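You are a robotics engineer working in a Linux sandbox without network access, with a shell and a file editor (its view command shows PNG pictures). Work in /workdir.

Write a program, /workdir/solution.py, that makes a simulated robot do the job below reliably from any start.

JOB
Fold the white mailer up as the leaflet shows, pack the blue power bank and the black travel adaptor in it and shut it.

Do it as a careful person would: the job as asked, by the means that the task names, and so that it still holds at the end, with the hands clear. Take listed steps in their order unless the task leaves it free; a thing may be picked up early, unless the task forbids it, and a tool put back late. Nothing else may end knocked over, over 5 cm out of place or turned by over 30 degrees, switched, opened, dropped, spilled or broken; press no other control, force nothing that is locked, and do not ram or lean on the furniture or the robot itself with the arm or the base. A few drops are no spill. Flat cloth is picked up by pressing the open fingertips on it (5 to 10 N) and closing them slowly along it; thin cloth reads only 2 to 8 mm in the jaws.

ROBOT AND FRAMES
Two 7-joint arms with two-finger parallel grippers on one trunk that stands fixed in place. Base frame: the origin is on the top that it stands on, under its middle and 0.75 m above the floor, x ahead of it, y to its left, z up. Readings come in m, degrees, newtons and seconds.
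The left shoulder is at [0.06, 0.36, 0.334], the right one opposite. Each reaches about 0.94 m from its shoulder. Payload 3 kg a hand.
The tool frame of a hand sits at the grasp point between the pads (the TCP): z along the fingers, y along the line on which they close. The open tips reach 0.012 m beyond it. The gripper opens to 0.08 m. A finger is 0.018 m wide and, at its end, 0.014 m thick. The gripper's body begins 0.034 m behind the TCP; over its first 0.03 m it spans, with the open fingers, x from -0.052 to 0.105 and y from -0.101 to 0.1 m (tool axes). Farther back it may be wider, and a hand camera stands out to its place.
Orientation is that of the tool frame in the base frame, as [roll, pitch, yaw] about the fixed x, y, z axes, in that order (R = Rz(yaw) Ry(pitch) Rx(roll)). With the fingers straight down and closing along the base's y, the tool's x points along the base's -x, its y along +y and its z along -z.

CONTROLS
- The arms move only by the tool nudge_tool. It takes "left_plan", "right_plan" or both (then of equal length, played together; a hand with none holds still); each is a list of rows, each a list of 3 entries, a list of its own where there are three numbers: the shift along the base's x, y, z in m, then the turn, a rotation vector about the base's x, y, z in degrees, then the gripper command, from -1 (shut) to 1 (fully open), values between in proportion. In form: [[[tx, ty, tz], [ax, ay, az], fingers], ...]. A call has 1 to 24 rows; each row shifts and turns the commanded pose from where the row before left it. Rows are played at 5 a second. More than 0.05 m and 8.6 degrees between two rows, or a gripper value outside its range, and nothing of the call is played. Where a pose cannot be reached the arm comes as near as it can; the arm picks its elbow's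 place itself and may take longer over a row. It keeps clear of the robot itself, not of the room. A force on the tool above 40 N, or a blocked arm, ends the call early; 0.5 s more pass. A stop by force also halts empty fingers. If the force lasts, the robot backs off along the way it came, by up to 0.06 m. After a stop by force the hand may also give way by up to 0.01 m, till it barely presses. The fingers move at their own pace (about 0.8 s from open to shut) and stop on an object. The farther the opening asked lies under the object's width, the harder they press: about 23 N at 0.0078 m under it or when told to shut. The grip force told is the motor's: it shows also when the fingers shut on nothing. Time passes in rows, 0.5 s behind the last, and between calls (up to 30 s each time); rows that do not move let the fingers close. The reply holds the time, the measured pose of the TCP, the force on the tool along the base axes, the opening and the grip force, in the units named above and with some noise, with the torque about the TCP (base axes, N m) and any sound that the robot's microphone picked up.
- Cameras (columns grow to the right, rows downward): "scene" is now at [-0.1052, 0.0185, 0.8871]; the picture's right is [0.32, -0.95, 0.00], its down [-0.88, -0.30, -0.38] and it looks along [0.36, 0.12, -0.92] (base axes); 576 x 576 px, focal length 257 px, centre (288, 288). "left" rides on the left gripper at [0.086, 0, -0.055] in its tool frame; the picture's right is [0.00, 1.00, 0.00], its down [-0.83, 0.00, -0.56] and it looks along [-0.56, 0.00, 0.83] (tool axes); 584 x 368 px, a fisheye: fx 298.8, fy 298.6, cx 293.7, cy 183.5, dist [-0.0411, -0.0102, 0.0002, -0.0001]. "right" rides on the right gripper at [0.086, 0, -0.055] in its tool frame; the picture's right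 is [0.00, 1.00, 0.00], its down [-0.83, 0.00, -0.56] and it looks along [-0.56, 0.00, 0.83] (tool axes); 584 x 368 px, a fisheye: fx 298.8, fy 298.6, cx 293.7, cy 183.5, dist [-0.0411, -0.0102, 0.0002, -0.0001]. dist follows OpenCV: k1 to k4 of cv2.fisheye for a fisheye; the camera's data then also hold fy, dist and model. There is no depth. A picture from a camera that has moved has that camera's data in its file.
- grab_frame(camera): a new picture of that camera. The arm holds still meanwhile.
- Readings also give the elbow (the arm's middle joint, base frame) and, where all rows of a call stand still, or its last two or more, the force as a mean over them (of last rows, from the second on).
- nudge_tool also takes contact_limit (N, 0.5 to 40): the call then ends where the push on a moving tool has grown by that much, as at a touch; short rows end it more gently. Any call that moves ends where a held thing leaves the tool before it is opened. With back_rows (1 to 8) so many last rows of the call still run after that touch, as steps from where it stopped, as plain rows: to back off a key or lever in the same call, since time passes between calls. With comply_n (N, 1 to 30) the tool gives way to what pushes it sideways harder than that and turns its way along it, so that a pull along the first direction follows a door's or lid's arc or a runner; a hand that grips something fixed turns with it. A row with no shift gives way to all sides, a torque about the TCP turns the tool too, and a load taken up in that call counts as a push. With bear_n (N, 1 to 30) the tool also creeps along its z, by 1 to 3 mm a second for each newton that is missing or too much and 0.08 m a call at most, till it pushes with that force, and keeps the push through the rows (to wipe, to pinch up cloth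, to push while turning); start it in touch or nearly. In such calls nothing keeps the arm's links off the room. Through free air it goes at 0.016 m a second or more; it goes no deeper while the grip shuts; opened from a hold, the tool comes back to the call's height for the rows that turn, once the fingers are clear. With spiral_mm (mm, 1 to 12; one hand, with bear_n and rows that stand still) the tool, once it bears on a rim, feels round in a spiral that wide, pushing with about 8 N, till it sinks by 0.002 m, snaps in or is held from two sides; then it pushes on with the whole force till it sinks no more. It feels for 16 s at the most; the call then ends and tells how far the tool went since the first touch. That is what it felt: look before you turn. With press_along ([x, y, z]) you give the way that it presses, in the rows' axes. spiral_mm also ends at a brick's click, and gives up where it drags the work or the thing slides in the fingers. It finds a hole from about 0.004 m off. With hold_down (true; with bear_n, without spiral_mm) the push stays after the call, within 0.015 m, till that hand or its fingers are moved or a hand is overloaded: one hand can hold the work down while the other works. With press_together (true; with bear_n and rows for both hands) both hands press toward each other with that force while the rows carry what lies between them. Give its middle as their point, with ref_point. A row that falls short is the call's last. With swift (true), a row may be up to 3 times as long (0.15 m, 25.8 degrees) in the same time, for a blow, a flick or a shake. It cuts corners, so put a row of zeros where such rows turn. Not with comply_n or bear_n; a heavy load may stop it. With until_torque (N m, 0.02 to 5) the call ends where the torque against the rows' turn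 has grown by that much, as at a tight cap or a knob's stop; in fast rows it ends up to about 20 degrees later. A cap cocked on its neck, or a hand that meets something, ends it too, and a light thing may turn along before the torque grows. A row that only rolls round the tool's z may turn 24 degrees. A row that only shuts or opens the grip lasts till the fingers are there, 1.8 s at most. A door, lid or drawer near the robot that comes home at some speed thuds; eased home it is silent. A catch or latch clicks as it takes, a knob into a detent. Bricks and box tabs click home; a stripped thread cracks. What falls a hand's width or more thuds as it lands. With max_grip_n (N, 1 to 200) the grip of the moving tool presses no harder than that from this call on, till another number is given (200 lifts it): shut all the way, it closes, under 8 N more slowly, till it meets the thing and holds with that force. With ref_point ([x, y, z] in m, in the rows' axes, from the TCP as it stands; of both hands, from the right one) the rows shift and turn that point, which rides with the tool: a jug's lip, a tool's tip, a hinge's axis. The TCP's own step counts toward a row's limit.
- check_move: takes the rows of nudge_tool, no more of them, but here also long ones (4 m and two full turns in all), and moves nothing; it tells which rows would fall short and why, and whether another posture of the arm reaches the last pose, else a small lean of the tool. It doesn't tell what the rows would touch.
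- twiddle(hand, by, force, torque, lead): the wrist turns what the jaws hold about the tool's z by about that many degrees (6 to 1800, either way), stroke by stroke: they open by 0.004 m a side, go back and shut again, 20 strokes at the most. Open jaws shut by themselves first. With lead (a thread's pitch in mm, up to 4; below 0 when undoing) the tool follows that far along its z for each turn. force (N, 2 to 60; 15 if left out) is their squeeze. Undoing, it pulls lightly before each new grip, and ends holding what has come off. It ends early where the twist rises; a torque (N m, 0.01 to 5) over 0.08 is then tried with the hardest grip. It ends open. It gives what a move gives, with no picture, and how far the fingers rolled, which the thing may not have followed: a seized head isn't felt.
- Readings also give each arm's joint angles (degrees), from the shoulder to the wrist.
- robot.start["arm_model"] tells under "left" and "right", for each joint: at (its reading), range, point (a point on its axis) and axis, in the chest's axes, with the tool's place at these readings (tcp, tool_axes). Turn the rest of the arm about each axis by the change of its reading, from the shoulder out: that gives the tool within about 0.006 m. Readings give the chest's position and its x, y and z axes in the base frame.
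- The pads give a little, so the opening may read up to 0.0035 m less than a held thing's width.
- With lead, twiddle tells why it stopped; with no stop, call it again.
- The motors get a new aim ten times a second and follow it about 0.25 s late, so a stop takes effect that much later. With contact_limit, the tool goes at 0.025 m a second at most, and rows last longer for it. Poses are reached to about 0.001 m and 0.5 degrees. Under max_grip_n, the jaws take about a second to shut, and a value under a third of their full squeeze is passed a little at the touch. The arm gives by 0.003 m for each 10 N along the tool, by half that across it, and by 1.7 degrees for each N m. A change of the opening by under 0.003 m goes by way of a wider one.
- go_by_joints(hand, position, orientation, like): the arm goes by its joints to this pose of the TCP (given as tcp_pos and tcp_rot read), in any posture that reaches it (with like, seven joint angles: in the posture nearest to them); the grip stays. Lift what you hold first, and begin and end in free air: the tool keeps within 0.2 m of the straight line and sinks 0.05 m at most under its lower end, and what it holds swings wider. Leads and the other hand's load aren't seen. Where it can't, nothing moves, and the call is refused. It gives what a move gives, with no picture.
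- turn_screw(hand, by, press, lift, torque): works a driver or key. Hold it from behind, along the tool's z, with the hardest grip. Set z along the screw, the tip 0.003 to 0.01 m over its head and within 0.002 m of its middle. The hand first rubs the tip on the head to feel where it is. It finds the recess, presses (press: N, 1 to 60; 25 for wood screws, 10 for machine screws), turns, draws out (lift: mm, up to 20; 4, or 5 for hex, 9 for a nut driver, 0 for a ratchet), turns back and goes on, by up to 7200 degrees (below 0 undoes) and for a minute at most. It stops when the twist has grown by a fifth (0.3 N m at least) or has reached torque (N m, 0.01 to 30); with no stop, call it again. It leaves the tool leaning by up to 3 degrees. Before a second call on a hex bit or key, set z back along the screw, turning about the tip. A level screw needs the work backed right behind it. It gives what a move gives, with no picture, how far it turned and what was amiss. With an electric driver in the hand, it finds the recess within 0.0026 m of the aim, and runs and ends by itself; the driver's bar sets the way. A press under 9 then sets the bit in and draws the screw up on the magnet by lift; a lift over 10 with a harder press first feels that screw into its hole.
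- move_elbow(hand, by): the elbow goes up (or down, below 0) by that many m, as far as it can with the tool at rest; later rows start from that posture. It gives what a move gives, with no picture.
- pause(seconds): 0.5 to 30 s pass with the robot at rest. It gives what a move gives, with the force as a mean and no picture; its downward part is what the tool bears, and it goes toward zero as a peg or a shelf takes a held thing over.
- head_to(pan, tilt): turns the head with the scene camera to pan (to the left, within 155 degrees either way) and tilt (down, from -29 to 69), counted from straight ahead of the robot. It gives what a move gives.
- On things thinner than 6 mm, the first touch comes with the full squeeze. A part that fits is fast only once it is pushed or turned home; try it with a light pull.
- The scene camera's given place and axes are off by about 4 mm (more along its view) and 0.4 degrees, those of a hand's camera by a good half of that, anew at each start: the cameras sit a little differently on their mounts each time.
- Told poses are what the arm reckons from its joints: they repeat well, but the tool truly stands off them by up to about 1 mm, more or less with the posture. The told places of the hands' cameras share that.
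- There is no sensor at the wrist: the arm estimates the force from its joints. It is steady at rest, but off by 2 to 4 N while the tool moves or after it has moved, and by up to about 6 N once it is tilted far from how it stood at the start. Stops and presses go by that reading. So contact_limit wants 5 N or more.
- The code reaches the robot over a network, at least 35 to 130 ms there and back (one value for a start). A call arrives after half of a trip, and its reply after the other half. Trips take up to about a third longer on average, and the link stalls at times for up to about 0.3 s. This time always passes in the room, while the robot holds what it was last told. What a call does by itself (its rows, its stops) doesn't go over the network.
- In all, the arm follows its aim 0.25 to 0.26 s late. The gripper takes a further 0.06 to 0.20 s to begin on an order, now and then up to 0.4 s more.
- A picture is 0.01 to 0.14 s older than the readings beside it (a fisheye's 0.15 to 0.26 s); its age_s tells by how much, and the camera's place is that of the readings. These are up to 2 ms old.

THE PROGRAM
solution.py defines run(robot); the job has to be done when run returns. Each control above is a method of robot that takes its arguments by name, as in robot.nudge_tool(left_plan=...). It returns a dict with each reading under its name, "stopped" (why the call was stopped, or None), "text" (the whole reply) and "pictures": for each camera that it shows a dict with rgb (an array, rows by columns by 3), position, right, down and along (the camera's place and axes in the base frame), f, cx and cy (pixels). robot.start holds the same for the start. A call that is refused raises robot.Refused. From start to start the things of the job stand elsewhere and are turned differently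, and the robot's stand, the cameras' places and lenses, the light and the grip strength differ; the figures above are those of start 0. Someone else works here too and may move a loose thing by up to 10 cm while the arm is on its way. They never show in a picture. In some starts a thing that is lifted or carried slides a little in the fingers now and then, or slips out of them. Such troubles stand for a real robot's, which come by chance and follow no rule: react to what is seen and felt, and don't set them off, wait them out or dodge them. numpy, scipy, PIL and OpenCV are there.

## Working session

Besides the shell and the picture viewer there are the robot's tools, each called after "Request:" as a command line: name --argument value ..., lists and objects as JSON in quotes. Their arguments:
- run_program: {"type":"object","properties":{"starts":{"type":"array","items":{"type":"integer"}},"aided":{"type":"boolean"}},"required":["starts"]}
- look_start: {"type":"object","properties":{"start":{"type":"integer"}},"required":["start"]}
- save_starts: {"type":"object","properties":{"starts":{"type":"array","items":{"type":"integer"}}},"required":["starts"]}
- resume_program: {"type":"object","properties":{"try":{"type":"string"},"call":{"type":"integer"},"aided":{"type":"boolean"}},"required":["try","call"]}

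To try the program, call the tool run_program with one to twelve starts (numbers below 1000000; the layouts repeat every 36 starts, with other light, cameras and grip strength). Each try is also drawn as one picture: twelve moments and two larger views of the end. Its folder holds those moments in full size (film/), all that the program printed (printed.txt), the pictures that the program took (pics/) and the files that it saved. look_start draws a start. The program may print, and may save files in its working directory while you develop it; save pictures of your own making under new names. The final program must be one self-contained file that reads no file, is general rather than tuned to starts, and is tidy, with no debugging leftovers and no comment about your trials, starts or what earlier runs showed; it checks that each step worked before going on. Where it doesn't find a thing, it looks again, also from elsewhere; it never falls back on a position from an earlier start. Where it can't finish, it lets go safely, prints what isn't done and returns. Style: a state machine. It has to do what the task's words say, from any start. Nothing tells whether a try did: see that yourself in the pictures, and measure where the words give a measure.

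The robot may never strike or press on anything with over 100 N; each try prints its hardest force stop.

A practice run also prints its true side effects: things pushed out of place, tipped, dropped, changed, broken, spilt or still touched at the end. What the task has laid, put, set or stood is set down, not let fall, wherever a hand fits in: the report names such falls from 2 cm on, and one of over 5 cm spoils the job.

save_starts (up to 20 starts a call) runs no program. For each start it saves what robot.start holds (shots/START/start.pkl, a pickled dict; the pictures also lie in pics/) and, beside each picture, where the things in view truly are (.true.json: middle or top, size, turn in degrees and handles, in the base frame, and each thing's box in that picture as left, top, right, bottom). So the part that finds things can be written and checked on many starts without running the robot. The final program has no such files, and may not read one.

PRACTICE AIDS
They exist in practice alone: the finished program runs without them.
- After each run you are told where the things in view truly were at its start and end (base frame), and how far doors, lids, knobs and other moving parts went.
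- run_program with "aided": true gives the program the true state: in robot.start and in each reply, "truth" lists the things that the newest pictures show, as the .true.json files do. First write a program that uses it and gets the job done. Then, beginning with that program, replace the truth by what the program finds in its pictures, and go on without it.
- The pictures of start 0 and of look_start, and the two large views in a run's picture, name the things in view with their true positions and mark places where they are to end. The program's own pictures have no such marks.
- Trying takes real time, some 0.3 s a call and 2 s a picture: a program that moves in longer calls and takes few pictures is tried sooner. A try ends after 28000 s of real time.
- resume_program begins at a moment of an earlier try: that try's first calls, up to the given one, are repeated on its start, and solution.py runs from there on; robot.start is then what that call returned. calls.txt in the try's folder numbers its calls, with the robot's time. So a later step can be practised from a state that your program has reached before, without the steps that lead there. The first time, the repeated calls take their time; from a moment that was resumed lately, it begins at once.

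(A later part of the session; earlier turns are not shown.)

Request:
run_program --starts '[217,220,224,227,229,233,236,240,241,246,251,253]'

```text
start 217: the program ran to its end; ended at 1220 s after 703 calls; force stops 4, the hardest at 40 N; side effects: none; picture: runs/089_start217/film.png
truly, at the start (base frame, m): white mailer middle [0.191, -0.16, 0.002], turned 101.0 degrees; blue power bank middle [0.065, 0.132, 0.011], turned -94.0 degrees; white mailer inside top [0.187, -0.16, 0.003], turned 101.0 degrees; black travel adaptor middle [0.224, -0.564, 0.013], turned 68.0 degrees; red t-shirt middle [0.552, -0.06, 0.023], its own corners (two of the hem, then the upper outer ends) [[0.636, -0.092, 0.007], [0.553, -0.105, 0.026], [0.521, -0.012, 0.006], [0.629, -0.176, 0.006]], the middle of its top edge [0.461, -0.054, 0.008], 25% lying open; laundry tray middle [0.56, -0.21, 0.02], turned -90.0 degrees; folded teal t-shirt middle [0.305, -0.798, 0.031], turned -89.0 degrees; folded teal t-shirt middle [0.314, -0.793, 0.01], turned -91.0 degrees; yellow long-sleeved t-shirt middle [0.565, -0.356, 0.024], its own corners (two of the hem, then the upper outer ends) [[0.627, -0.316, 0.009], [0.631, -0.356, 0.006], [0.601, -0.435, 0.008], [0.488, -0.348, 0.006]], the middle of its top edge [0.589, -0.438, 0.006], 18% lying open; white mailer front wall middle [0.287, -0.141, 0.002], turned to 0.0 degrees (shut 90.0, open 0.0); white mailer right front ear middle [0.264, -0.026, 0.002], turned to -0.0 degrees (shut 90.0, open 0.0); white mailer left front ear middle [0.308, -0.257, 0.002], turned to -0.0 degrees (shut 90.0, open 0.0)
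truly, at the end (base frame, m): white mailer middle [0.271, -0.003, 0.002], turned -91.0 degrees; mailer leaflet middle [0.577, 0.362, 0.133], turned -92.0 degrees; yellow long-sleeved t-shirt middle [0.565, -0.356, 0.024], its own corners (two of the hem, then the upper outer ends) [[0.627, -0.316, 0.009], [0.631, -0.356, 0.006], [0.601, -0.435, 0.008], [0.489, -0.348, 0.006]], the middle of its top edge [0.589, -0.438, 0.006], 18% lying open; laundry tray middle [0.56, -0.21, 0.02], turned -90.0 degrees; white mailer right wall top middle [0.269, -0.093, 0.075], turned to 80.2 degrees (shut 90.0, open 0.0); white mailer left wall top middle [0.273, 0.088, 0.075], turned to 78.3 degrees (shut 90.0, open 0.0); white mailer left back ear middle [0.306, 0.087, 0.036], turned to 89.6 degrees (shut 90.0, open 0.0); white mailer right outer wall middle [0.269, -0.096, 0.038], turned to 89.7 degrees (shut 90.0, open 0.0); white mailer left outer wall middle [0.273, 0.091, 0.038], turned to 89.7 degrees (shut 90.0, open 0.0); white mailer right lid wing middle [0.272, -0.085, 0.045], turned to 89.2 degrees (shut 90.0, open 0.0); white mailer right inner wall middle [0.27, -0.089, 0.04], turned to 99.2 degrees (shut 90.0, open 0.0); white mailer left inner wall middle [0.273, 0.084, 0.04], turned to 101.0 degrees (shut 90.0, open 0.0); red t-shirt middle [0.552, -0.06, 0.023], its own corners (two of the hem, then the upper outer ends) [[0.636, -0.092, 0.007], [0.553, -0.105, 0.025], [0.521, -0.012, 0.006], [0.629, -0.176, 0.006]], the middle of its top edge [0.461, -0.054, 0.008], 25% lying open; white mailer back wall middle [0.332, -0.004, 0.038], turned to 90.5 degrees (shut 90.0, open 0.0); white mailer lid middle [0.272, -0.003, 0.072], turned to 91.8 degrees (shut 90.0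, open 0.0)
truly, parts that move: white mailer front wall turns from 90 (shut) to 0 (open) degrees: 0 at the start, 0 to 139.5 on the way, 89.8 at the end; white mailer right front ear turns from 90 (shut) to 0 (open) degrees: -0 at the start, -9.2 to 147.6 on the way, 89.6 at the end; white mailer left front ear turns from 90 (shut) to 0 (open) degrees: -0 at the start, -9.6 to 146.8 on the way, 89.6 at the end; white mailer left inner wall turns from 90 (shut) to 0 (open) degrees: 0 at the start, 0 to 106.3 on the way, 101 at the end; white mailer left wall top turns from 90 (shut) to 0 (open) degrees: 0 at the start, 0 to 99.6 on the way, 78.3 at the end; white mailer left outer wall turns from 90 (shut) to 0 (open) degrees: -0 at the start, -0.1 to 90.3 on the way, 89.7 at the end; white mailer right outer wall turns from 90 (shut) to 0 (open) degrees: 0 at the start, -0.2 to 90.3 on the way, 89.7 at the end; white mailer left back ear turns from 90 (shut) to 0 (open) degrees: 0 at the start, -2.1 to 153.6 on the way, 89.6 at the end
Done.

start 220: the program ran to its end; ended at 1273 s after 735 calls; force stops 4, the hardest at 40 N; side effects: none; picture: runs/089_start220/film.png
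truly, at the start (base frame, m): white mailer middle [0.225, 0.307, 0.002], turned 110.0 degrees; blue power bank middle [0.157, -0.162, 0.011], turned 95.0 degrees; white mailer inside top [0.222, 0.306, 0.003], turned 110.0 degrees; black travel adaptor middle [0.238, 0.561, 0.013], turned 94.0 degrees; folded teal t-shirt middle [-0.004, 0.798, 0.031], turned 91.0 degrees; folded teal t-shirt middle [-0.013, 0.793, 0.01], turned 89.0 degrees; white mailer right inner wall middle [0.153, 0.504, 0.002], turned to 0.0 degrees (shut 90.0, open 0.0); white mailer right wall top middle [0.167, 0.467, 0.002], turned to 0.0 degrees (shut 90.0, open 0.0); white mailer right outer wall middle [0.181, 0.429, 0.002], turned to 0.0 degrees (shut 90.0, open 0.0); white mailer left front ear middle [0.357, 0.23, 0.002], turned to -0.0 degrees (shut 90.0, open 0.0); white mailer left inner wall middle [0.297, 0.111, 0.002], turned to 0.0 degrees (shut 90.0, open 0.0)
truly, at the end (base frame, m): white mailer middle [0.271, 0.0, 0.002], turned -91.0 degrees; white mailer left wall top middle [0.273, 0.09, 0.075], turned to 80.2 degrees (shut 90.0, open 0.0); white mailer right wall top middle [0.27, -0.09, 0.075], turned to 80.2 degrees (shut 90.0, open 0.0); white mailer left back ear middle [0.306, 0.09, 0.037], turned to 89.6 degrees (shut 90.0, open 0.0); white mailer left outer wall middle [0.273, 0.094, 0.038], turned to 89.7 degrees (shut 90.0, open 0.0); white mailer right outer wall middle [0.269, -0.093, 0.038], turned to 89.7 degrees (shut 90.0, open 0.0); white mailer left inner wall middle [0.273, 0.087, 0.04], turned to 99.1 degrees (shut 90.0, open 0.0); white mailer right lid wing middle [0.272, -0.082, 0.045], turned to 89.2 degrees (shut 90.0, open 0.0); white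 mailer right inner wall middle [0.27, -0.086, 0.04], turned to 99.2 degrees (shut 90.0, open 0.0); white mailer back wall middle [0.332, -0.001, 0.038], turned to 90.2 degrees (shut 90.0, open 0.0); white mailer lid middle [0.272, 0.0, 0.072], turned to 92.0 degrees (shut 90.0, open 0.0)
truly, parts that move: white mailer right inner wall turns from 90 (shut) to 0 (open) degrees: 0 at the start, 0 to 109.8 on the way, 99.2 at the end; white mailer right wall top turns from 90 (shut) to 0 (open) degrees: 0 at the start, -0.1 to 99.4 on the way, 80.2 at the end; white mailer right outer wall turns from 90 (shut) to 0 (open) degrees: 0 at the start, 0 to 90.3 on the way, 89.7 at the end; white mailer left front ear turns from 90 (shut) to 0 (open) degrees: -0 at the start, -13.1 to 146.6 on the way, 89.6 at the end; white mailer left inner wall turns from 90 (shut) to 0 (open) degrees: 0 at the start, -0.2 to 110.2 on the way, 99.1 at the end; white mailer right front ear turns from 90 (shut) to 0 (open) degrees: -0 at the start, -7.8 to 147.4 on the way, 89.6 at the end; white mailer front wall turns from 90 (shut) to 0 (open) degrees: 0 at the start, -0.2 to 138.8 on the way, 90 at the end; white mailer left outer wall turns from 90 (shut) to 0 (open) degrees: 0 at the start, -0.1 to 90.3 on the way, 89.7 at the end
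Done.

start 224: the program ran to its end; ended at 1238 s after 729 calls; force stops 3, the hardest at 40 N; side effects: none; picture: runs/089_start224/film.png
truly, at the start (base frame, m): white mailer middle [0.255, 0.166, 0.002], turned 76.0 degrees; blue power bank middle [0.243, -0.155, 0.011], turned 89.0 degrees; white mailer inside top [0.251, 0.167, 0.003], turned 76.0 degrees; black travel adaptor middle [0.203, 0.623, 0.013], turned -36.0 degrees; folded teal t-shirt middle [-0.004, 0.798, 0.031], turned 91.0 degrees; folded teal t-shirt middle [-0.013, 0.793, 0.01], turned 89.0 degrees; white mailer front wall middle [0.349, 0.143, 0.002], turned to 0.0 degrees (shut 90.0, open 0.0); white mailer right front ear middle [0.377, 0.257, 0.002], turned to -0.0 degrees (shut 90.0, open 0.0); white mailer left front ear middle [0.32, 0.029, 0.002], turned to -0.0 degrees (shut 90.0, open 0.0); white mailer right outer wall middle [0.286, 0.293, 0.002], turned to 0.0 degrees (shut 90.0, open 0.0); white mailer left outer wall middle [0.223, 0.04, 0.002], turned to 0.0 degrees (shut 90.0, open 0.0); white mailer right wall top middle [0.296, 0.331, 0.002], turned to 0.0 degrees (shut 90.0, open 0.0); white mailer left wall top middle [0.213, 0.002, 0.002], turned to 0.0 degrees (shut 90.0, open 0.0)
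truly, at the end (base frame, m): white mailer middle [0.258, -0.002, 0.002], turned -92.0 degrees; white mailer inside top [0.262, -0.002, 0.003], turned -92.0 degrees; white mailer right wall top middle [0.256, -0.092, 0.075], turned to 89.8 degrees (shut 90.0, open 0.0); white mailer left wall top middle [0.261, 0.088, 0.075], turned to 80.2 degrees (shut 90.0, open 0.0); white mailer left back ear middle [0.294, 0.087, 0.037], turned to 89.6 degrees (shut 90.0, open 0.0); white mailer right outer wall middle [0.256, -0.095, 0.038], turned to 89.6 degrees (shut 90.0, open 0.0); white mailer left outer wall middle [0.261, 0.091, 0.038], turned to 89.7 degrees (shut 90.0, open 0.0); white mailer right lid wing middle [0.258, -0.084, 0.045], turned to 89.2 degrees (shut 90.0, open 0.0); white mailer right inner wall middle [0.256, -0.088, 0.039], turned to 89.6 degrees (shut 90.0, open 0.0); white mailer left inner wall middle [0.26, 0.084, 0.04], turned to 99.2 degrees (shut 90.0, open 0.0); white mailer back wall middle [0.32, -0.004, 0.038], turned to 90.1 degrees (shut 90.0, open 0.0); white mailer lid middle [0.26, -0.002, 0.072], turned to 92.1 degrees (shut 90.0, open 0.0)
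truly, parts that move: white mailer front wall turns from 90 (shut) to 0 (open) degrees: 0 at the start, 0 to 139.8 on the way, 89.7 at the end; white mailer right front ear turns from 90 (shut) to 0 (open) degrees: -0 at the start, -9.8 to 146.6 on the way, 89.6 at the end; white mailer left front ear turns from 90 (shut) to 0 (open) degrees: -0 at the start, -9.8 to 147.3 on the way, 89.6 at the end; white mailer right outer wall turns from 90 (shut) to 0 (open) degrees: 0 at the start, -0.2 to 90.3 on the way, 89.6 at the end; white mailer left outer wall turns from 90 (shut) to 0 (open) degrees: 0 at the start, -0.1 to 90.3 on the way, 89.7 at the end; white mailer right wall top turns from 90 (shut) to 0 (open) degrees: 0 at the start, -0.2 to 99.6 on the way, 89.8 at the end; white mailer left wall top turns from 90 (shut) to 0 (open) degrees: 0 at the start, 0 to 99.1 on the way, 80.2 at the end; white mailer right inner wall turns from 90 (shut) to 0 (open) degrees: 0 at the start, -0.2 to 111.1 on the way, 89.6 at the end
Done.

start 227: the program ran to its end; ended at 1283 s after 728 calls; force stops 12, the hardest at 47 N; side effects: none; picture: runs/089_start227/film.png
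truly, at the start (base frame, m): white mailer middle [0.24, 0.335, 0.002], turned 79.0 degrees; blue power bank middle [0.258, -0.106, 0.011], turned 96.0 degrees; white mailer inside top [0.236, 0.336, 0.003], turned 79.0 degrees; black travel adaptor middle [0.161, 0.671, 0.013], turned -21.0 degrees; white mailer left front ear middle [0.312, 0.201, 0.002], turned to -0.0 degrees (shut 90.0, open 0.0); folded teal t-shirt middle [-0.004, 0.898, 0.031], turned 91.0 degrees; folded teal t-shirt middle [-0.013, 0.893, 0.01], turned 89.0 degrees; white mailer left inner wall middle [0.2, 0.13, 0.002], turned to 0.0 degrees (shut 90.0, open 0.0); white mailer left wall top middle [0.207, 0.168, 0.002], turned to 0.0 degrees (shut 90.0, open 0.0); white mailer front wall middle [0.336, 0.316, 0.002], turned to 0.0 degrees (shut 90.0, open 0.0); white mailer left outer wall middle [0.215, 0.207, 0.002], turned to 0.0 degrees (shut 90.0, open 0.0)
truly, at the end (base frame, m): white mailer middle [0.27, -0.001, 0.002], turned -91.0 degrees; white mailer left wall top middle [0.272, 0.089, 0.075], turned to 80.2 degrees (shut 90.0, open 0.0); white mailer right wall top middle [0.269, -0.091, 0.075], turned to 80.2 degrees (shut 90.0, open 0.0); white mailer left back ear middle [0.306, 0.089, 0.037], turned to 89.6 degrees (shut 90.0, open 0.0); white mailer left outer wall middle [0.272, 0.093, 0.038], turned to 89.7 degrees (shut 90.0, open 0.0); white mailer right outer wall middle [0.269, -0.094, 0.038], turned to 89.7 degrees (shut 90.0, open 0.0); white mailer right lid wing middle [0.274, -0.083, 0.045], turned to 89.2 degrees (shut 90.0, open 0.0); white mailer left inner wall middle [0.272, 0.085, 0.04], turned to 99.2 degrees (shut 90.0, open 0.0); white mailer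 right inner wall middle [0.269, -0.087, 0.04], turned to 99.2 degrees (shut 90.0, open 0.0); white mailer back wall middle [0.333, -0.002, 0.038], turned to 88.5 degrees (shut 90.0, open 0.0); white mailer lid middle [0.274, -0.001, 0.072], turned to 93.7 degrees (shut 90.0, open 0.0)
truly, parts that move: white mailer left front ear turns from 90 (shut) to 0 (open) degrees: -0 at the start, -10.2 to 147.1 on the way, 89.6 at the end; white mailer left inner wall turns from 90 (shut) to 0 (open) degrees: 0 at the start, -0.1 to 102.2 on the way, 99.2 at the end; white mailer left wall top turns from 90 (shut) to 0 (open) degrees: 0 at the start, 0 to 99.5 on the way, 80.2 at the end; white mailer front wall turns from 90 (shut) to 0 (open) degrees: 0 at the start, 0 to 140 on the way, 89.7 at the end; white mailer left outer wall turns from 90 (shut) to 0 (open) degrees: 0 at the start, -0.1 to 90.3 on the way, 89.7 at the end; white mailer right front ear turns from 90 (shut) to 0 (open) degrees: -0 at the start, -10.2 to 146.6 on the way, 89.6 at the end; white mailer right outer wall turns from 90 (shut) to 0 (open) degrees: 0 at the start, -0.3 to 90.3 on the way, 89.7 at the end; white mailer right wall top turns from 90 (shut) to 0 (open) degrees: 0 at the start, -0.3 to 99.4 on the way, 80.2 at the end
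While making room: the hand met something next to the blue power bank.
While making room: the blue power bank lies elsewhere now.
Done.

start 229: the program ran to its end; ended at 1252 s after 710 calls; force stops 6, the hardest at 42 N; side effects: none; picture: runs/089_start229/film.png
truly, at the start (base frame, m): white mailer middle [0.22, 0.296, 0.002], turned 79.0 degrees; blue power bank middle [0.17, -0.203, 0.011], turned -56.0 degrees; white mailer inside top [0.216, 0.296, 0.003], turned 79.0 degrees; black travel adaptor middle [0.232, 0.601, 0.013], turned 162.0 degrees; folded teal t-shirt middle [-0.005, 0.798, 0.031], turned 91.0 degrees; folded teal t-shirt middle [-0.013, 0.793, 0.01], turned 89.0 degrees; white mailer left front ear middle [0.293, 0.162, 0.002], turned to -0.0 degrees (shut 90.0, open 0.0); white mailer right inner wall middle [0.259, 0.501, 0.002], turned to 0.0 degrees (shut 90.0, open 0.0); white mailer right lid wing middle [0.049, 0.439, 0.002], turned to 0.0 degrees (shut 90.0, open 0.0); white mailer right back ear middle [0.147, 0.429, 0.002], turned to 0.0 degrees (shut 90.0, open 0.0); white mailer front wall middle [0.316, 0.277, 0.002], turned to 0.0 degrees (shut 90.0, open 0.0); white mailer right wall top middle [0.252, 0.462, 0.002], turned to 0.0 degrees (shut 90.0, open 0.0)
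truly, at the end (base frame, m): white mailer middle [0.274, 0.001, 0.002], turned -91.0 degrees; white mailer left wall top middle [0.276, 0.091, 0.075], turned to 80.0 degrees (shut 90.0, open 0.0); white mailer right wall top middle [0.272, -0.09, 0.075], turned to 81.4 degrees (shut 90.0, open 0.0); white mailer left back ear middle [0.311, 0.09, 0.038], turned to 89.5 degrees (shut 90.0, open 0.0); white mailer right back ear middle [0.307, -0.09, 0.038], turned to 89.5 degrees (shut 90.0, open 0.0); white mailer left outer wall middle [0.276, 0.094, 0.038], turned to 89.7 degrees (shut 90.0, open 0.0); white mailer right outer wall middle [0.272, -0.093, 0.038], turned to 89.7 degrees (shut 90.0, open 0.0); white mailer left inner wall middle [0.276, 0.087, 0.04], turned to 99.3 degrees (shut 90.0, open 0.0); white mailer right lid wing middle [0.278, -0.082, 0.045], turned to 89.2 degrees (shut 90.0, open 0.0); white mailer right inner wall middle [0.272, -0.086, 0.04], turned to 98.0 degrees (shut 90.0, open 0.0); white mailer lid middle [0.278, 0.001, 0.072], turned to 94.2 degrees (shut 90.0, open 0.0); white mailer back wall middle [0.337, -0.001, 0.038], turned to 88.0 degrees (shut 90.0, open 0.0)
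truly, parts that move: white mailer left front ear turns from 90 (shut) to 0 (open) degrees: -0 at the start, -10.7 to 147 on the way, 89.6 at the end; white mailer right inner wall turns from 90 (shut) to 0 (open) degrees: 0 at the start, -0.2 to 99.4 on the way, 98 at the end; white mailer right lid wing turns from 90 (shut) to 0 (open) degrees: 0 at the start, 0 to 152.5 on the way, 89.2 at the end; white mailer right back ear turns from 90 (shut) to 0 (open) degrees: 0 at the start, -1.9 to 153.4 on the way, 89.5 at the end; white mailer front wall turns from 90 (shut) to 0 (open) degrees: 0 at the start, -0.3 to 140.2 on the way, 89.5 at the end; white mailer right wall top turns from 90 (shut) to 0 (open) degrees: 0 at the start, -0.3 to 99.4 on the way, 81.4 at the end; white mailer right front ear turns from 90 (shut) to 0 (open) degrees: -0 at the start, -10.7 to 146.9 on the way, 89.6 at the end; white mailer right outer wall turns from 90 (shut) to 0 (open) degrees: 0 at the start, -0.1 to 90.3 on the way, 89.7 at the end
While folding the back wall: a move was stopped or fell short.
While packing the power bank and the adaptor: the black travel adaptor is not where it was.
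Done.

start 233: the program ran to its end; ended at 1357 s after 784 calls; force stops 6, the hardest at 46 N; side effects: none; picture: runs/089_start233/film.png
truly, at the start (base frame, m): white mailer middle [0.185, 0.176, 0.002], turned 80.0 degrees; blue power bank middle [0.2, -0.174, 0.011], turned 21.0 degrees; white mailer inside top [0.181, 0.177, 0.003], turned 80.0 degrees; black travel adaptor middle [0.27, 0.541, 0.013], turned -163.0 degrees; white mailer front wall middle [0.281, 0.16, 0.002], turned to 0.0 degrees (shut 90.0, open 0.0); white mailer left front ear middle [0.26, 0.044, 0.002], turned to -0.0 degrees (shut 90.0, open 0.0); white mailer right inner wall middle [0.22, 0.382, 0.002], turned to 0.0 degrees (shut 90.0, open 0.0)
truly, at the end (base frame, m): white mailer middle [0.27, -0.003, 0.002], turned -91.0 degrees; white mailer right wall top middle [0.269, -0.093, 0.075], turned to 80.9 degrees (shut 90.0, open 0.0); white mailer left wall top middle [0.271, 0.088, 0.075], turned to 80.9 degrees (shut 90.0, open 0.0); white mailer left back ear middle [0.305, 0.087, 0.037], turned to 89.6 degrees (shut 90.0, open 0.0); white mailer right outer wall middle [0.269, -0.096, 0.038], turned to 89.7 degrees (shut 90.0, open 0.0); white mailer right lid wing middle [0.272, -0.085, 0.045], turned to 89.2 degrees (shut 90.0, open 0.0); white mailer left outer wall middle [0.271, 0.091, 0.038], turned to 89.7 degrees (shut 90.0, open 0.0); white mailer right inner wall middle [0.269, -0.089, 0.04], turned to 98.5 degrees (shut 90.0, open 0.0); white mailer left inner wall middle [0.271, 0.084, 0.04], turned to 98.5 degrees (shut 90.0, open 0.0); white mailer back wall middle [0.332, -0.003, 0.038], turned to 89.6 degrees (shut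 90.0, open 0.0); white mailer lid middle [0.272, -0.003, 0.072], turned to 92.7 degrees (shut 90.0, open 0.0)
truly, parts that move: white mailer front wall turns from 90 (shut) to 0 (open) degrees: 0 at the start, -0.3 to 139.9 on the way, 89.4 at the end; white mailer left front ear turns from 90 (shut) to 0 (open) degrees: -0 at the start, -9.9 to 147.4 on the way, 89.6 at the end; white mailer right inner wall turns from 90 (shut) to 0 (open) degrees: 0 at the start, 0 to 107 on the way, 98.5 at the end; white mailer right front ear turns from 90 (shut) to 0 (open) degrees: -0 at the start, -9.9 to 146.4 on the way, 89.6 at the end; white mailer right wall top turns from 90 (shut) to 0 (open) degrees: 0 at the start, -0.1 to 99.2 on the way, 80.9 at the end; white mailer right outer wall turns from 90 (shut) to 0 (open) degrees: 0 at the start, -0.2 to 90.3 on the way, 89.7 at the end; white mailer left inner wall turns from 90 (shut) to 0 (open) degrees: 0 at the start, 0 to 107.5 on the way, 98.5 at the end; white mailer left wall top turns from 90 (shut) to 0 (open) degrees: 0 at the start, 0 to 99.4 on the way, 80.9 at the end
While packing the power bank and the adaptor: the fingers did not get the blue power bank.
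While packing the power bank and the adaptor: the blue power bank is not where it was.
Done.

start 236: the program ran to its end; ended at 1194 s after 681 calls; force stops 4, the hardest at 40 N; side effects: none; picture: runs/089_start236/film.png
truly, at the start (base frame, m): white mailer middle [0.221, 0.158, 0.002], turned 76.0 degrees; blue power bank middle [0.149, -0.167, 0.011], turned -109.0 degrees; white mailer inside top [0.217, 0.159, 0.003], turned 76.0 degrees; black travel adaptor middle [0.257, 0.581, 0.013], turned -4.0 degrees; white mailer right inner wall middle [0.272, 0.361, 0.002], turned to 0.0 degrees (shut 90.0, open 0.0); white mailer right wall top middle [0.262, 0.323, 0.002], turned to 0.0 degrees (shut 90.0, open 0.0); white mailer left front ear middle [0.286, 0.021, 0.002], turned to -0.0 degrees (shut 90.0, open 0.0); white mailer front wall middle [0.315, 0.135, 0.002], turned to 0.0 degrees (shut 90.0, open 0.0); white mailer right outer wall middle [0.252, 0.284, 0.002], turned to 0.0 degrees (shut 90.0, open 0.0); white mailer right front ear middle [0.343, 0.249, 0.002], turned to -0.0 degrees (shut 90.0, open 0.0); white mailer right back ear middle [0.156, 0.296, 0.002], turned to 0.0 degrees (shut 90.0, open 0.0)
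truly, at the end (base frame, m): white mailer middle [0.271, -0.001, 0.002], turned -91.0 degrees; white mailer right wall top middle [0.27, -0.091, 0.075], turned to 80.1 degrees (shut 90.0, open 0.0); white mailer left wall top middle [0.273, 0.089, 0.075], turned to 81.1 degrees (shut 90.0, open 0.0); white mailer left back ear middle [0.307, 0.089, 0.037], turned to 89.6 degrees (shut 90.0, open 0.0); white mailer right outer wall middle [0.27, -0.094, 0.038], turned to 89.7 degrees (shut 90.0, open 0.0); white mailer left outer wall middle [0.273, 0.093, 0.038], turned to 89.7 degrees (shut 90.0, open 0.0); white mailer right lid wing middle [0.273, -0.083, 0.045], turned to 89.2 degrees (shut 90.0, open 0.0); white mailer right inner wall middle [0.27, -0.087, 0.04], turned to 99.3 degrees (shut 90.0, open 0.0); white mailer left inner wall middle [0.273, 0.085, 0.04], turned to 98.3 degrees (shut 90.0, open 0.0); white mailer back wall middle [0.333, -0.002, 0.038], turned to 89.6 degrees (shut 90.0, open 0.0); white mailer lid middle [0.273, -0.001, 0.072], turned to 92.7 degrees (shut 90.0, open 0.0)
truly, parts that move: white mailer right inner wall turns from 90 (shut) to 0 (open) degrees: 0 at the start, -1 to 108.6 on the way, 99.3 at the end; white mailer right wall top turns from 90 (shut) to 0 (open) degrees: 0 at the start, -0.8 to 99.5 on the way, 80.1 at the end; white mailer left front ear turns from 90 (shut) to 0 (open) degrees: -0 at the start, -10.8 to 147.2 on the way, 89.6 at the end; white mailer front wall turns from 90 (shut) to 0 (open) degrees: 0 at the start, -0.2 to 139.7 on the way, 89.8 at the end; white mailer right outer wall turns from 90 (shut) to 0 (open) degrees: 0 at the start, -0.5 to 90.3 on the way, 89.7 at the end; white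 mailer right front ear turns from 90 (shut) to 0 (open) degrees: -0 at the start, -9.7 to 146.3 on the way, 89.6 at the end; white mailer right back ear turns from 90 (shut) to 0 (open) degrees: 0 at the start, -5.3 to 153.6 on the way, 89.6 at the end; white mailer left inner wall turns from 90 (shut) to 0 (open) degrees: 0 at the start, 0 to 109.9 on the way, 98.3 at the end
Done.

start 240: the program ran to its end; ended at 1197 s after 709 calls; force stops 1, the hardest at 40 N; side effects: none; picture: runs/089_start240/film.png
truly, at the start (base frame, m): white mailer middle [0.16, 0.188, 0.002], turned -140.0 degrees; blue power bank middle [0.12, 0.568, 0.011], turned -107.0 degrees; white mailer inside top [0.162, 0.185, 0.003], turned -140.0 degrees; black travel adaptor middle [0.089, -0.173, 0.013], turned -122.0 degrees; yellow long-sleeved t-shirt middle [0.565, 0.044, 0.024], its own corners (two of the hem, then the upper outer ends) [[0.627, 0.084, 0.009], [0.631, 0.044, 0.006], [0.601, -0.035, 0.008], [0.488, 0.052, 0.006]], the middle of its top edge [0.589, -0.038, 0.006], 18% lying open; laundry tray middle [0.56, 0.19, 0.02], turned -90.0 degrees; white mailer left lid wing middle [0.369, 0.111, 0.002], turned to 0.0 degrees (shut 90.0, open 0.0); white mailer tuck flap middle [0.346, -0.031, 0.002], turned to -0.0 degrees (shut 90.0, open 0.0); red t-shirt middle [0.552, 0.34, 0.023], its own corners (two of the hem, then the upper outer ends) [[0.636, 0.308, 0.007], [0.553, 0.295, 0.026], [0.521, 0.388, 0.006], [0.629, 0.224, 0.006]], the middle of its top edge [0.461, 0.346, 0.008], 25% lying open; white mailer lid middle [0.286, 0.04, 0.002], turned to -0.0 degrees (shut 90.0, open 0.0); white mailer left back ear middle [0.312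, 0.191, 0.002], turned to 0.0 degrees (shut 90.0, open 0.0)
truly, at the end (base frame, m): white mailer middle [0.27, -0.002, 0.002], turned -91.0 degrees; folded teal t-shirt middle [0.305, -0.398, 0.031], turned -89.0 degrees; red t-shirt middle [0.552, 0.34, 0.023], its own corners (two of the hem, then the upper outer ends) [[0.636, 0.308, 0.007], [0.553, 0.295, 0.025], [0.521, 0.388, 0.006], [0.629, 0.224, 0.006]], the middle of its top edge [0.461, 0.346, 0.008], 25% lying open; folded teal t-shirt middle [0.313, -0.393, 0.01], turned -91.0 degrees; laundry tray middle [0.561, 0.19, 0.02], turned -90.0 degrees; white mailer right wall top middle [0.269, -0.092, 0.075], turned to 81.5 degrees (shut 90.0, open 0.0); white mailer left wall top middle [0.271, 0.089, 0.075], turned to 78.5 degrees (shut 90.0, open 0.0); white mailer right back ear middle [0.304, -0.092, 0.038], turned to 89.5 degrees (shut 90.0, open 0.0); white mailer left back ear middle [0.306, 0.088, 0.038], turned to 89.6 degrees (shut 90.0, open 0.0); white mailer right outer wall middle [0.269, -0.095, 0.038], turned to 89.7 degrees (shut 90.0, open 0.0); white mailer left outer wall middle [0.272, 0.092, 0.038], turned to 89.7 degrees (shut 90.0, open 0.0); white mailer right lid wing middle [0.274, -0.084, 0.045], turned to 89.2 degrees (shut 90.0, open 0.0); white mailer right inner wall middle [0.269, -0.088, 0.04], turned to 97.9 degrees (shut 90.0, open 0.0); white mailer left inner wall middle [0.271, 0.085, 0.04], turned to 100.8 degrees (shut 90.0, open 0.0); yellow long-sleeved t-shirt middle [0.566, 0.044, 0.024], its own corners (two of the hem, then the upper outer ends) [[0.628, 0.084, 0.009], [0.632, 0.044, 0.006], [0.602, -0.034, 0.008], [0.489, 0.052, 0.006]], the middle of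 its top edge [0.59, -0.038, 0.006], 18% lying open; white mailer back wall middle [0.333, -0.003, 0.038], turned to 88.0 degrees (shut 90.0, open 0.0)
truly, parts that move: white mailer left lid wing turns from 90 (shut) to 0 (open) degrees: 0 at the start, -0.1 to 153.9 on the way, 89.2 at the end; white mailer tuck flap turns from 90 (shut) to 0 (open) degrees: -0 at the start, -0 to 116.1 on the way, 85.2 at the end; white mailer lid turns from 90 (shut) to 0 (open) degrees: -0 at the start, -134.3 to 94.2 on the way, 94.2 at the end; white mailer left back ear turns from 90 (shut) to 0 (open) degrees: 0 at the start, -1.3 to 153.3 on the way, 89.6 at the end; white mailer left inner wall turns from 90 (shut) to 0 (open) degrees: 0 at the start, -0.1 to 109.4 on the way, 100.8 at the end; white mailer left wall top turns from 90 (shut) to 0 (open) degrees: 0 at the start, 0 to 99.6 on the way, 78.5 at the end; white mailer left outer wall turns from 90 (shut) to 0 (open) degrees: 0 at the start, -0.8 to 90.3 on the way, 89.7 at the end; white mailer left front ear turns from 90 (shut) to 0 (open) degrees: -0 at the start, -10.2 to 146.5 on the way, 89.6 at the end
Done.

start 241: the program ran to its end; ended at 1229 s after 697 calls; force stops 1, the hardest at 40 N; side effects: none; picture: runs/089_start241/film.png
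truly, at the start (base frame, m): white mailer middle [0.226, 0.045, 0.002], turned 112.0 degrees; blue power bank middle [0.256, -0.374, 0.011], turned -80.0 degrees; white mailer inside top [0.222, 0.044, 0.003], turned 112.0 degrees; black travel adaptor middle [0.262, 0.403, 0.013], turned 166.0 degrees; white mailer right front ear middle [0.272, 0.19, 0.002], turned to -0.0 degrees (shut 90.0, open 0.0); white mailer front wall middle [0.317, 0.081, 0.002], turned to 0.0 degrees (shut 90.0, open 0.0); white mailer right outer wall middle [0.178, 0.166, 0.002], turned to 0.0 degrees (shut 90.0, open 0.0); white mailer left front ear middle [0.359, -0.029, 0.002], turned to -0.0 degrees (shut 90.0, open 0.0); white mailer right wall top middle [0.163, 0.203, 0.002], turned to 0.0 degrees (shut 90.0, open 0.0); white mailer right inner wall middle [0.149, 0.24, 0.002], turned to 0.0 degrees (shut 90.0, open 0.0); white mailer left inner wall middle [0.303, -0.149, 0.002], turned to 0.0 degrees (shut 90.0, open 0.0)
truly, at the end (base frame, m): white mailer middle [0.272, 0.0, 0.002], turned -90.0 degrees; white mailer left wall top middle [0.273, 0.09, 0.075], turned to 80.4 degrees (shut 90.0, open 0.0); white mailer right wall top middle [0.272, -0.09, 0.075], turned to 81.4 degrees (shut 90.0, open 0.0); white mailer left back ear middle [0.307, 0.09, 0.037], turned to 89.6 degrees (shut 90.0, open 0.0); white mailer left outer wall middle [0.273, 0.093, 0.038], turned to 89.7 degrees (shut 90.0, open 0.0); white mailer right outer wall middle [0.272, -0.094, 0.038], turned to 89.7 degrees (shut 90.0, open 0.0); white mailer right lid wing middle [0.275, -0.083, 0.045], turned to 89.2 degrees (shut 90.0, open 0.0); white mailer left inner wall middle [0.273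, 0.086, 0.04], turned to 98.9 degrees (shut 90.0, open 0.0); white mailer right inner wall middle [0.272, -0.087, 0.04], turned to 97.9 degrees (shut 90.0, open 0.0); white mailer back wall middle [0.334, -0.001, 0.038], turned to 89.5 degrees (shut 90.0, open 0.0); white mailer lid middle [0.274, 0.0, 0.072], turned to 92.7 degrees (shut 90.0, open 0.0)
truly, parts that move: white mailer right front ear turns from 90 (shut) to 0 (open) degrees: -0 at the start, -9.5 to 147.1 on the way, 89.6 at the end; white mailer front wall turns from 90 (shut) to 0 (open) degrees: 0 at the start, 0 to 139.7 on the way, 90 at the end; white mailer right outer wall turns from 90 (shut) to 0 (open) degrees: 0 at the start, 0 to 90.3 on the way, 89.7 at the end; white mailer left front ear turns from 90 (shut) to 0 (open) degrees: -0 at the start, -9.5 to 147 on the way, 89.6 at the end; white mailer right wall top turns from 90 (shut) to 0 (open) degrees: 0 at the start, -0.2 to 99.7 on the way, 81.4 at the end; white mailer right inner wall turns from 90 (shut) to 0 (open) degrees: 0 at the start, 0 to 99.5 on the way, 97.9 at the end; white mailer left inner wall turns from 90 (shut) to 0 (open) degrees: 0 at the start, -0.1 to 109.8 on the way, 98.9 at the end; white mailer left wall top turns from 90 (shut) to 0 (open) degrees: 0 at the start, -0.1 to 99.6 on the way, 80.4 at the end
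While packing the power bank and the adaptor: the hand met something next to the blue power bank.
Done.

start 246: the program ran to its end; ended at 1349 s after 772 calls; force stops 9, the hardest at 42 N; side effects: none; picture: runs/089_start246/film.png
truly, at the start (base frame, m): white mailer middle [0.27, 0.329, 0.002], turned 79.0 degrees; blue power bank middle [0.223, -0.103, 0.011], turned -126.0 degrees; white mailer inside top [0.266, 0.33, 0.003], turned 79.0 degrees; black travel adaptor middle [0.215, 0.669, 0.013], turned -36.0 degrees; folded teal t-shirt middle [-0.005, 0.898, 0.031], turned 91.0 degrees; folded teal t-shirt middle [-0.013, 0.893, 0.01], turned 89.0 degrees; white mailer left front ear middle [0.342, 0.195, 0.002], turned to -0.0 degrees (shut 90.0, open 0.0); white mailer front wall middle [0.366, 0.31, 0.002], turned to 0.0 degrees (shut 90.0, open 0.0); white mailer left inner wall middle [0.229, 0.124, 0.002], turned to 0.0 degrees (shut 90.0, open 0.0); white mailer left wall top middle [0.237, 0.162, 0.002], turned to 0.0 degrees (shut 90.0, open 0.0); white mailer left outer wall middle [0.244, 0.201, 0.002], turned to 0.0 degrees (shut 90.0, open 0.0)
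truly, at the end (base frame, m): white mailer middle [0.269, -0.002, 0.002], turned -90.0 degrees; white mailer right wall top middle [0.269, -0.092, 0.075], turned to 79.9 degrees (shut 90.0, open 0.0); white mailer left wall top middle [0.269, 0.089, 0.075], turned to 79.9 degrees (shut 90.0, open 0.0); white mailer right back ear middle [0.304, -0.092, 0.038], turned to 89.5 degrees (shut 90.0, open 0.0); white mailer left back ear middle [0.304, 0.088, 0.038], turned to 89.5 degrees (shut 90.0, open 0.0); white mailer right outer wall middle [0.268, -0.095, 0.038], turned to 89.7 degrees (shut 90.0, open 0.0); white mailer right lid wing middle [0.274, -0.084, 0.045], turned to 89.2 degrees (shut 90.0, open 0.0); white mailer left outer wall middle [0.269, 0.092, 0.038], turned to 89.7 degrees (shut 90.0, open 0.0); white mailer right inner wall middle [0.269, -0.088, 0.04], turned to 99.4 degrees (shut 90.0, open 0.0); white mailer left inner wall middle [0.269, 0.085, 0.04], turned to 99.4 degrees (shut 90.0, open 0.0); white mailer lid middle [0.273, -0.002, 0.072], turned to 94.5 degrees (shut 90.0, open 0.0); white mailer back wall middle [0.332, -0.002, 0.038], turned to 87.7 degrees (shut 90.0, open 0.0)
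truly, parts that move: white mailer left front ear turns from 90 (shut) to 0 (open) degrees: -0 at the start, -11.3 to 146.7 on the way, 89.6 at the end; white mailer front wall turns from 90 (shut) to 0 (open) degrees: 0 at the start, 0 to 139.3 on the way, 90 at the end; white mailer left inner wall turns from 90 (shut) to 0 (open) degrees: 0 at the start, 0 to 111.8 on the way, 99.4 at the end; white mailer left wall top turns from 90 (shut) to 0 (open) degrees: 0 at the start, 0 to 99.3 on the way, 79.9 at the end; white mailer left outer wall turns from 90 (shut) to 0 (open) degrees: 0 at the start, -0.1 to 90.3 on the way, 89.7 at the end; white mailer right front ear turns from 90 (shut) to 0 (open) degrees: -0 at the start, -8.8 to 147.4 on the way, 89.6 at the end; white mailer right outer wall turns from 90 (shut) to 0 (open) degrees: 0 at the start, -0.1 to 90.3 on the way, 89.7 at the end; white mailer right wall top turns from 90 (shut) to 0 (open) degrees: 0 at the start, -1.1 to 98.6 on the way, 79.9 at the end
While packing the power bank and the adaptor: the black travel adaptor slipped out of the fingers.
While packing the power bank and the adaptor: the black travel adaptor slipped out of the fingers.
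Done.

start 251: the program ran to its end; ended at 1232 s after 716 calls; force stops 4, the hardest at 40 N; side effects: none; picture: runs/089_start251/film.png
truly, at the start (base frame, m): white mailer middle [0.226, 0.3, 0.002], turned 103.0 degrees; blue power bank middle [0.153, -0.143, 0.011], turned -8.0 degrees; white mailer inside top [0.222, 0.299, 0.003], turned 103.0 degrees; black travel adaptor middle [0.166, 0.641, 0.013], turned 92.0 degrees; folded teal t-shirt middle [-0.004, 0.848, 0.031], turned 91.0 degrees; folded teal t-shirt middle [-0.013, 0.843, 0.01], turned 89.0 degrees; white mailer left front ear middle [0.346, 0.206, 0.002], turned to -0.0 degrees (shut 90.0, open 0.0); white mailer left inner wall middle [0.272, 0.096, 0.002], turned to 0.0 degrees (shut 90.0, open 0.0); white mailer right inner wall middle [0.181, 0.504, 0.002], turned to 0.0 degrees (shut 90.0, open 0.0); white mailer left wall top middle [0.263, 0.134, 0.002], turned to 0.0 degrees (shut 90.0, open 0.0); white mailer left outer wall middle [0.255, 0.173, 0.002], turned to 0.0 degrees (shut 90.0, open 0.0); white mailer right wall top middle [0.189, 0.466, 0.002], turned to 0.0 degrees (shut 90.0, open 0.0)
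truly, at the end (base frame, m): white mailer middle [0.271, -0.002, 0.002], turned -91.0 degrees; white mailer right wall top middle [0.269, -0.093, 0.075], turned to 80.3 degrees (shut 90.0, open 0.0); white mailer left wall top middle [0.272, 0.088, 0.075], turned to 80.3 degrees (shut 90.0, open 0.0); white mailer left back ear middle [0.306, 0.087, 0.037], turned to 89.6 degrees (shut 90.0, open 0.0); white mailer right outer wall middle [0.269, -0.096, 0.038], turned to 89.7 degrees (shut 90.0, open 0.0); white mailer left outer wall middle [0.272, 0.091, 0.038], turned to 89.7 degrees (shut 90.0, open 0.0); white mailer right lid wing middle [0.272, -0.085, 0.045], turned to 89.2 degrees (shut 90.0, open 0.0); white mailer right inner wall middle [0.269, -0.089, 0.04], turned to 99.0 degrees (shut 90.0, open 0.0); white mailer left inner wall middle [0.272, 0.084, 0.04], turned to 99.1 degrees (shut 90.0, open 0.0); white mailer back wall middle [0.332, -0.003, 0.038], turned to 90.1 degrees (shut 90.0, open 0.0); white mailer lid middle [0.272, -0.002, 0.072], turned to 92.1 degrees (shut 90.0, open 0.0)
truly, parts that move: white mailer left front ear turns from 90 (shut) to 0 (open) degrees: -0 at the start, -9.6 to 147.6 on the way, 89.6 at the end; white mailer left inner wall turns from 90 (shut) to 0 (open) degrees: 0 at the start, -1.3 to 102.5 on the way, 99.1 at the end; white mailer right inner wall turns from 90 (shut) to 0 (open) degrees: 0 at the start, -0.1 to 107.2 on the way, 99 at the end; white mailer left wall top turns from 90 (shut) to 0 (open) degrees: 0 at the start, -1.2 to 99.2 on the way, 80.3 at the end; white mailer left outer wall turns from 90 (shut) to 0 (open) degrees: 0 at the start, -0.1 to 90.3 on the way, 89.7 at the end;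 white mailer right wall top turns from 90 (shut) to 0 (open) degrees: 0 at the start, -0.1 to 99.5 on the way, 80.3 at the end; white mailer right front ear turns from 90 (shut) to 0 (open) degrees: -0 at the start, -9.6 to 146.9 on the way, 89.6 at the end; white mailer front wall turns from 90 (shut) to 0 (open) degrees: 0 at the start, 0 to 139.7 on the way, 89.5 at the end
While folding the back wall: a move was stopped or fell short.
Done.

start 253: the program ran to its end; ended at 1255 s after 734 calls; force stops 1, the hardest at 40 N; side effects: none; picture: runs/089_start253/film.png
truly, at the start (base frame, m): white mailer middle [0.191, -0.16, 0.002], turned 101.0 degrees; blue power bank middle [0.065, 0.132, 0.011], turned -94.0 degrees; white mailer inside top [0.187, -0.16, 0.003], turned 101.0 degrees; black travel adaptor middle [0.224, -0.564, 0.013], turned 68.0 degrees; red t-shirt middle [0.552, -0.06, 0.023], its own corners (two of the hem, then the upper outer ends) [[0.636, -0.092, 0.007], [0.553, -0.105, 0.026], [0.521, -0.012, 0.006], [0.629, -0.176, 0.006]], the middle of its top edge [0.461, -0.054, 0.008], 25% lying open; folded teal t-shirt middle [0.305, -0.798, 0.031], turned -89.0 degrees; folded teal t-shirt middle [0.314, -0.793, 0.01], turned -91.0 degrees; laundry tray middle [0.56, -0.21, 0.02], turned -90.0 degrees; white mailer right front ear middle [0.264, -0.026, 0.002], turned to -0.0 degrees (shut 90.0, open 0.0); white mailer front wall middle [0.287, -0.141, 0.002], turned to 0.0 degrees (shut 90.0, open 0.0); mailer leaflet middle [0.574, 0.35, 0.133], turned -92.0 degrees; yellow long-sleeved t-shirt middle [0.565, -0.356, 0.024], its own corners (two of the hem, then the upper outer ends) [[0.627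, -0.316, 0.009], [0.631, -0.356, 0.006], [0.601, -0.435, 0.008], [0.488, -0.348, 0.006]], the middle of its top edge [0.589, -0.438, 0.006], 18% lying open
truly, at the end (base frame, m): white mailer middle [0.27, -0.004, 0.002], turned -91.0 degrees; mailer leaflet middle [0.576, 0.358, 0.133], turned -92.0 degrees; yellow long-sleeved t-shirt middle [0.565, -0.356, 0.024], its own corners (two of the hem, then the upper outer ends) [[0.627, -0.316, 0.009], [0.631, -0.356, 0.006], [0.601, -0.435, 0.008], [0.489, -0.348, 0.006]], the middle of its top edge [0.589, -0.438, 0.006], 18% lying open; laundry tray middle [0.56, -0.21, 0.02], turned -90.0 degrees; white mailer right wall top middle [0.269, -0.094, 0.075], turned to 80.3 degrees (shut 90.0, open 0.0); white mailer left wall top middle [0.272, 0.086, 0.075], turned to 80.1 degrees (shut 90.0, open 0.0); white mailer left back ear middle [0.306, 0.086, 0.037], turned to 89.6 degrees (shut 90.0, open 0.0); white mailer right outer wall middle [0.268, -0.097, 0.038], turned to 89.7 degrees (shut 90.0, open 0.0); white mailer right lid wing middle [0.272, -0.086, 0.045], turned to 89.2 degrees (shut 90.0, open 0.0); white mailer right inner wall middle [0.269, -0.09, 0.04], turned to 99.1 degrees (shut 90.0, open 0.0); white mailer left outer wall middle [0.272, 0.09, 0.038], turned to 89.7 degrees (shut 90.0, open 0.0); white mailer left inner wall middle [0.272, 0.083, 0.04], turned to 99.2 degrees (shut 90.0, open 0.0); red t-shirt middle [0.552, -0.06, 0.023], its own corners (two of the hem, then the upper outer ends) [[0.636, -0.092, 0.007], [0.553, -0.105, 0.025], [0.521, -0.012, 0.006], [0.629, -0.176, 0.006]], the middle of its top edge [0.461, -0.054, 0.008], 25% lying open; white mailer back wall middle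 [0.332, -0.005, 0.038], turned to 89.3 degrees (shut 90.0, open 0.0); white mailer lid middle [0.273, -0.004, 0.072], turned to 92.9 degrees (shut 90.0, open 0.0)
truly, parts that move: white mailer right front ear turns from 90 (shut) to 0 (open) degrees: -0 at the start, -10.5 to 146.9 on the way, 89.6 at the end; white mailer front wall turns from 90 (shut) to 0 (open) degrees: 0 at the start, 0 to 140.2 on the way, 89.5 at the end; white mailer left inner wall turns from 90 (shut) to 0 (open) degrees: 0 at the start, 0 to 109.9 on the way, 99.2 at the end; white mailer left front ear turns from 90 (shut) to 0 (open) degrees: -0 at the start, -10.5 to 147.2 on the way, 89.6 at the end; white mailer left wall top turns from 90 (shut) to 0 (open) degrees: 0 at the start, 0 to 99.4 on the way, 80.1 at the end; white mailer left outer wall turns from 90 (shut) to 0 (open) degrees: -0 at the start, -0.1 to 90.3 on the way, 89.7 at the end; white mailer right outer wall turns from 90 (shut) to 0 (open) degrees: 0 at the start, -0.1 to 90.3 on the way, 89.7 at the end; white mailer left back ear turns from 90 (shut) to 0 (open) degrees: 0 at the start, -2.1 to 152.7 on the way, 89.6 at the end
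While making room: the blue power bank is not where it was.
While packing the power bank and the adaptor: the hand met something next to the black travel adaptor.
Done.
```

```bash
cd /workdir && cmp solution.py tmp/final_v3.py && echo same && python3 -m py_compile solution.py && echo compiled && cat tmp/inside.py && python3 tmp/inside.py 089 && ls runs | tail -14
```

```text
same
compiled
import glob, cv2, numpy as np, sys, json
# for each run: the third last look (both items in, lid still open) and the last look
rows=[]
for run in sorted(glob.glob('/workdir/runs/%s_*'%sys.argv[1])):
    fs=sorted(glob.glob(run+'/pics/*_scene.png'),key=lambda f:int(f.split('/')[-1].split('_')[0]))
    t=[]
    for f in (fs[-3],fs[-1]):
        c=json.load(open(f[:-3]+'json')); q=np.array((0.29,0,0.04))-c['position']; z=q@c['along']
        u,v=int(c['cx']+c['f']*(q@c['right'])/z),int(c['cy']+c['f']*(q@c['down'])/z); h=int(0.15*c['f']/z)
        t.append(cv2.resize(cv2.imread(f)[v-h:v+h,u-h:u+h],(190,190),interpolation=cv2.INTER_CUBIC))
    im=np.hstack(t); cv2.putText(im,run.split('start')[-1],(3,16),0,0.6,(0,255,255),2); rows.append(im)
while len(rows)%3: rows.append(0*rows[0])
cv2.imwrite('/workdir/tmp/inside.png',np.vstack([np.hstack(rows[i:i+3]) for i in range(0,len(rows),3)]))
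088_start199
088_start204
089_start217
089_start220
089_start224
089_start227
089_start229
089_start233
089_start236
089_start240
089_start241
089_start246
089_start251
089_start253
```

View /workdir/tmp/inside.png

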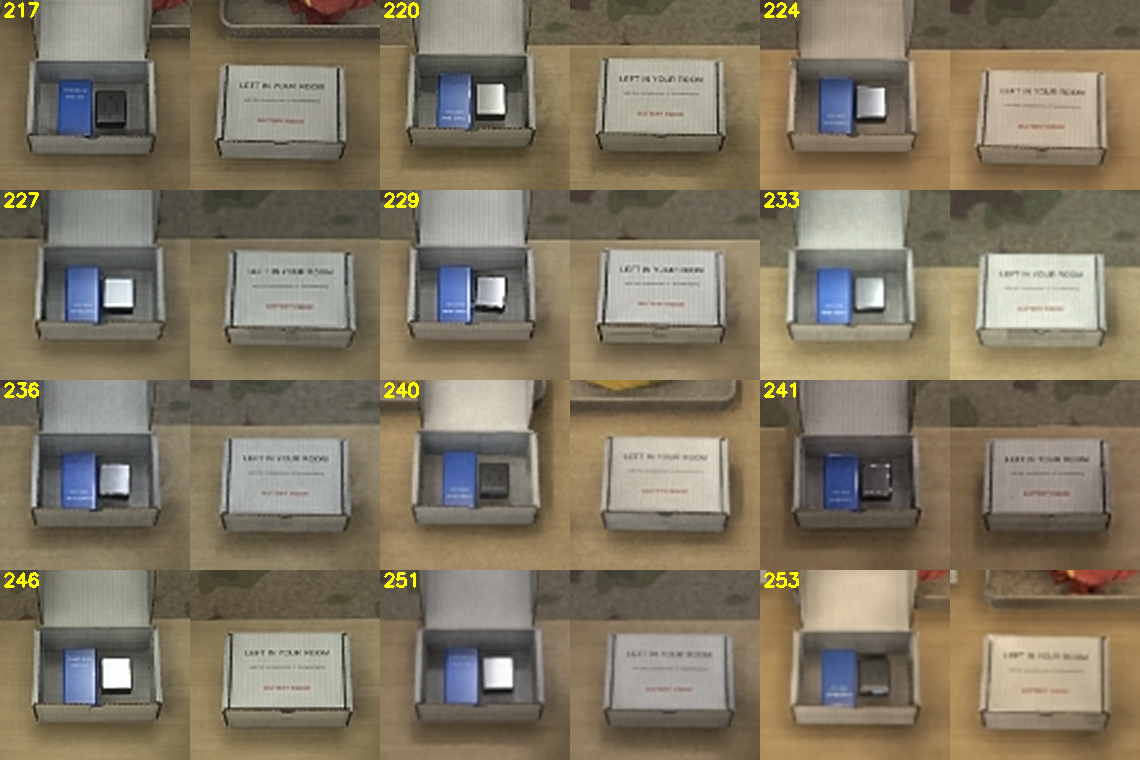

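```bash
cd /workdir && ls runs/089_start224 && cat runs/089_start224/printed.txt | cut -c1-220 | tail -40; ls runs/089_start224/film
```

```text
calls.txt
film
film.png
pics
printed.txt
solution.py
Done.
00_0s.png
01_63s.png
02_127s.png
03_256s.png
04_369s.png
05_483s.png
06_612s.png
07_779s.png
08_907s.png
09_1015s.png
10_1137s.png
11_1238s.png
```

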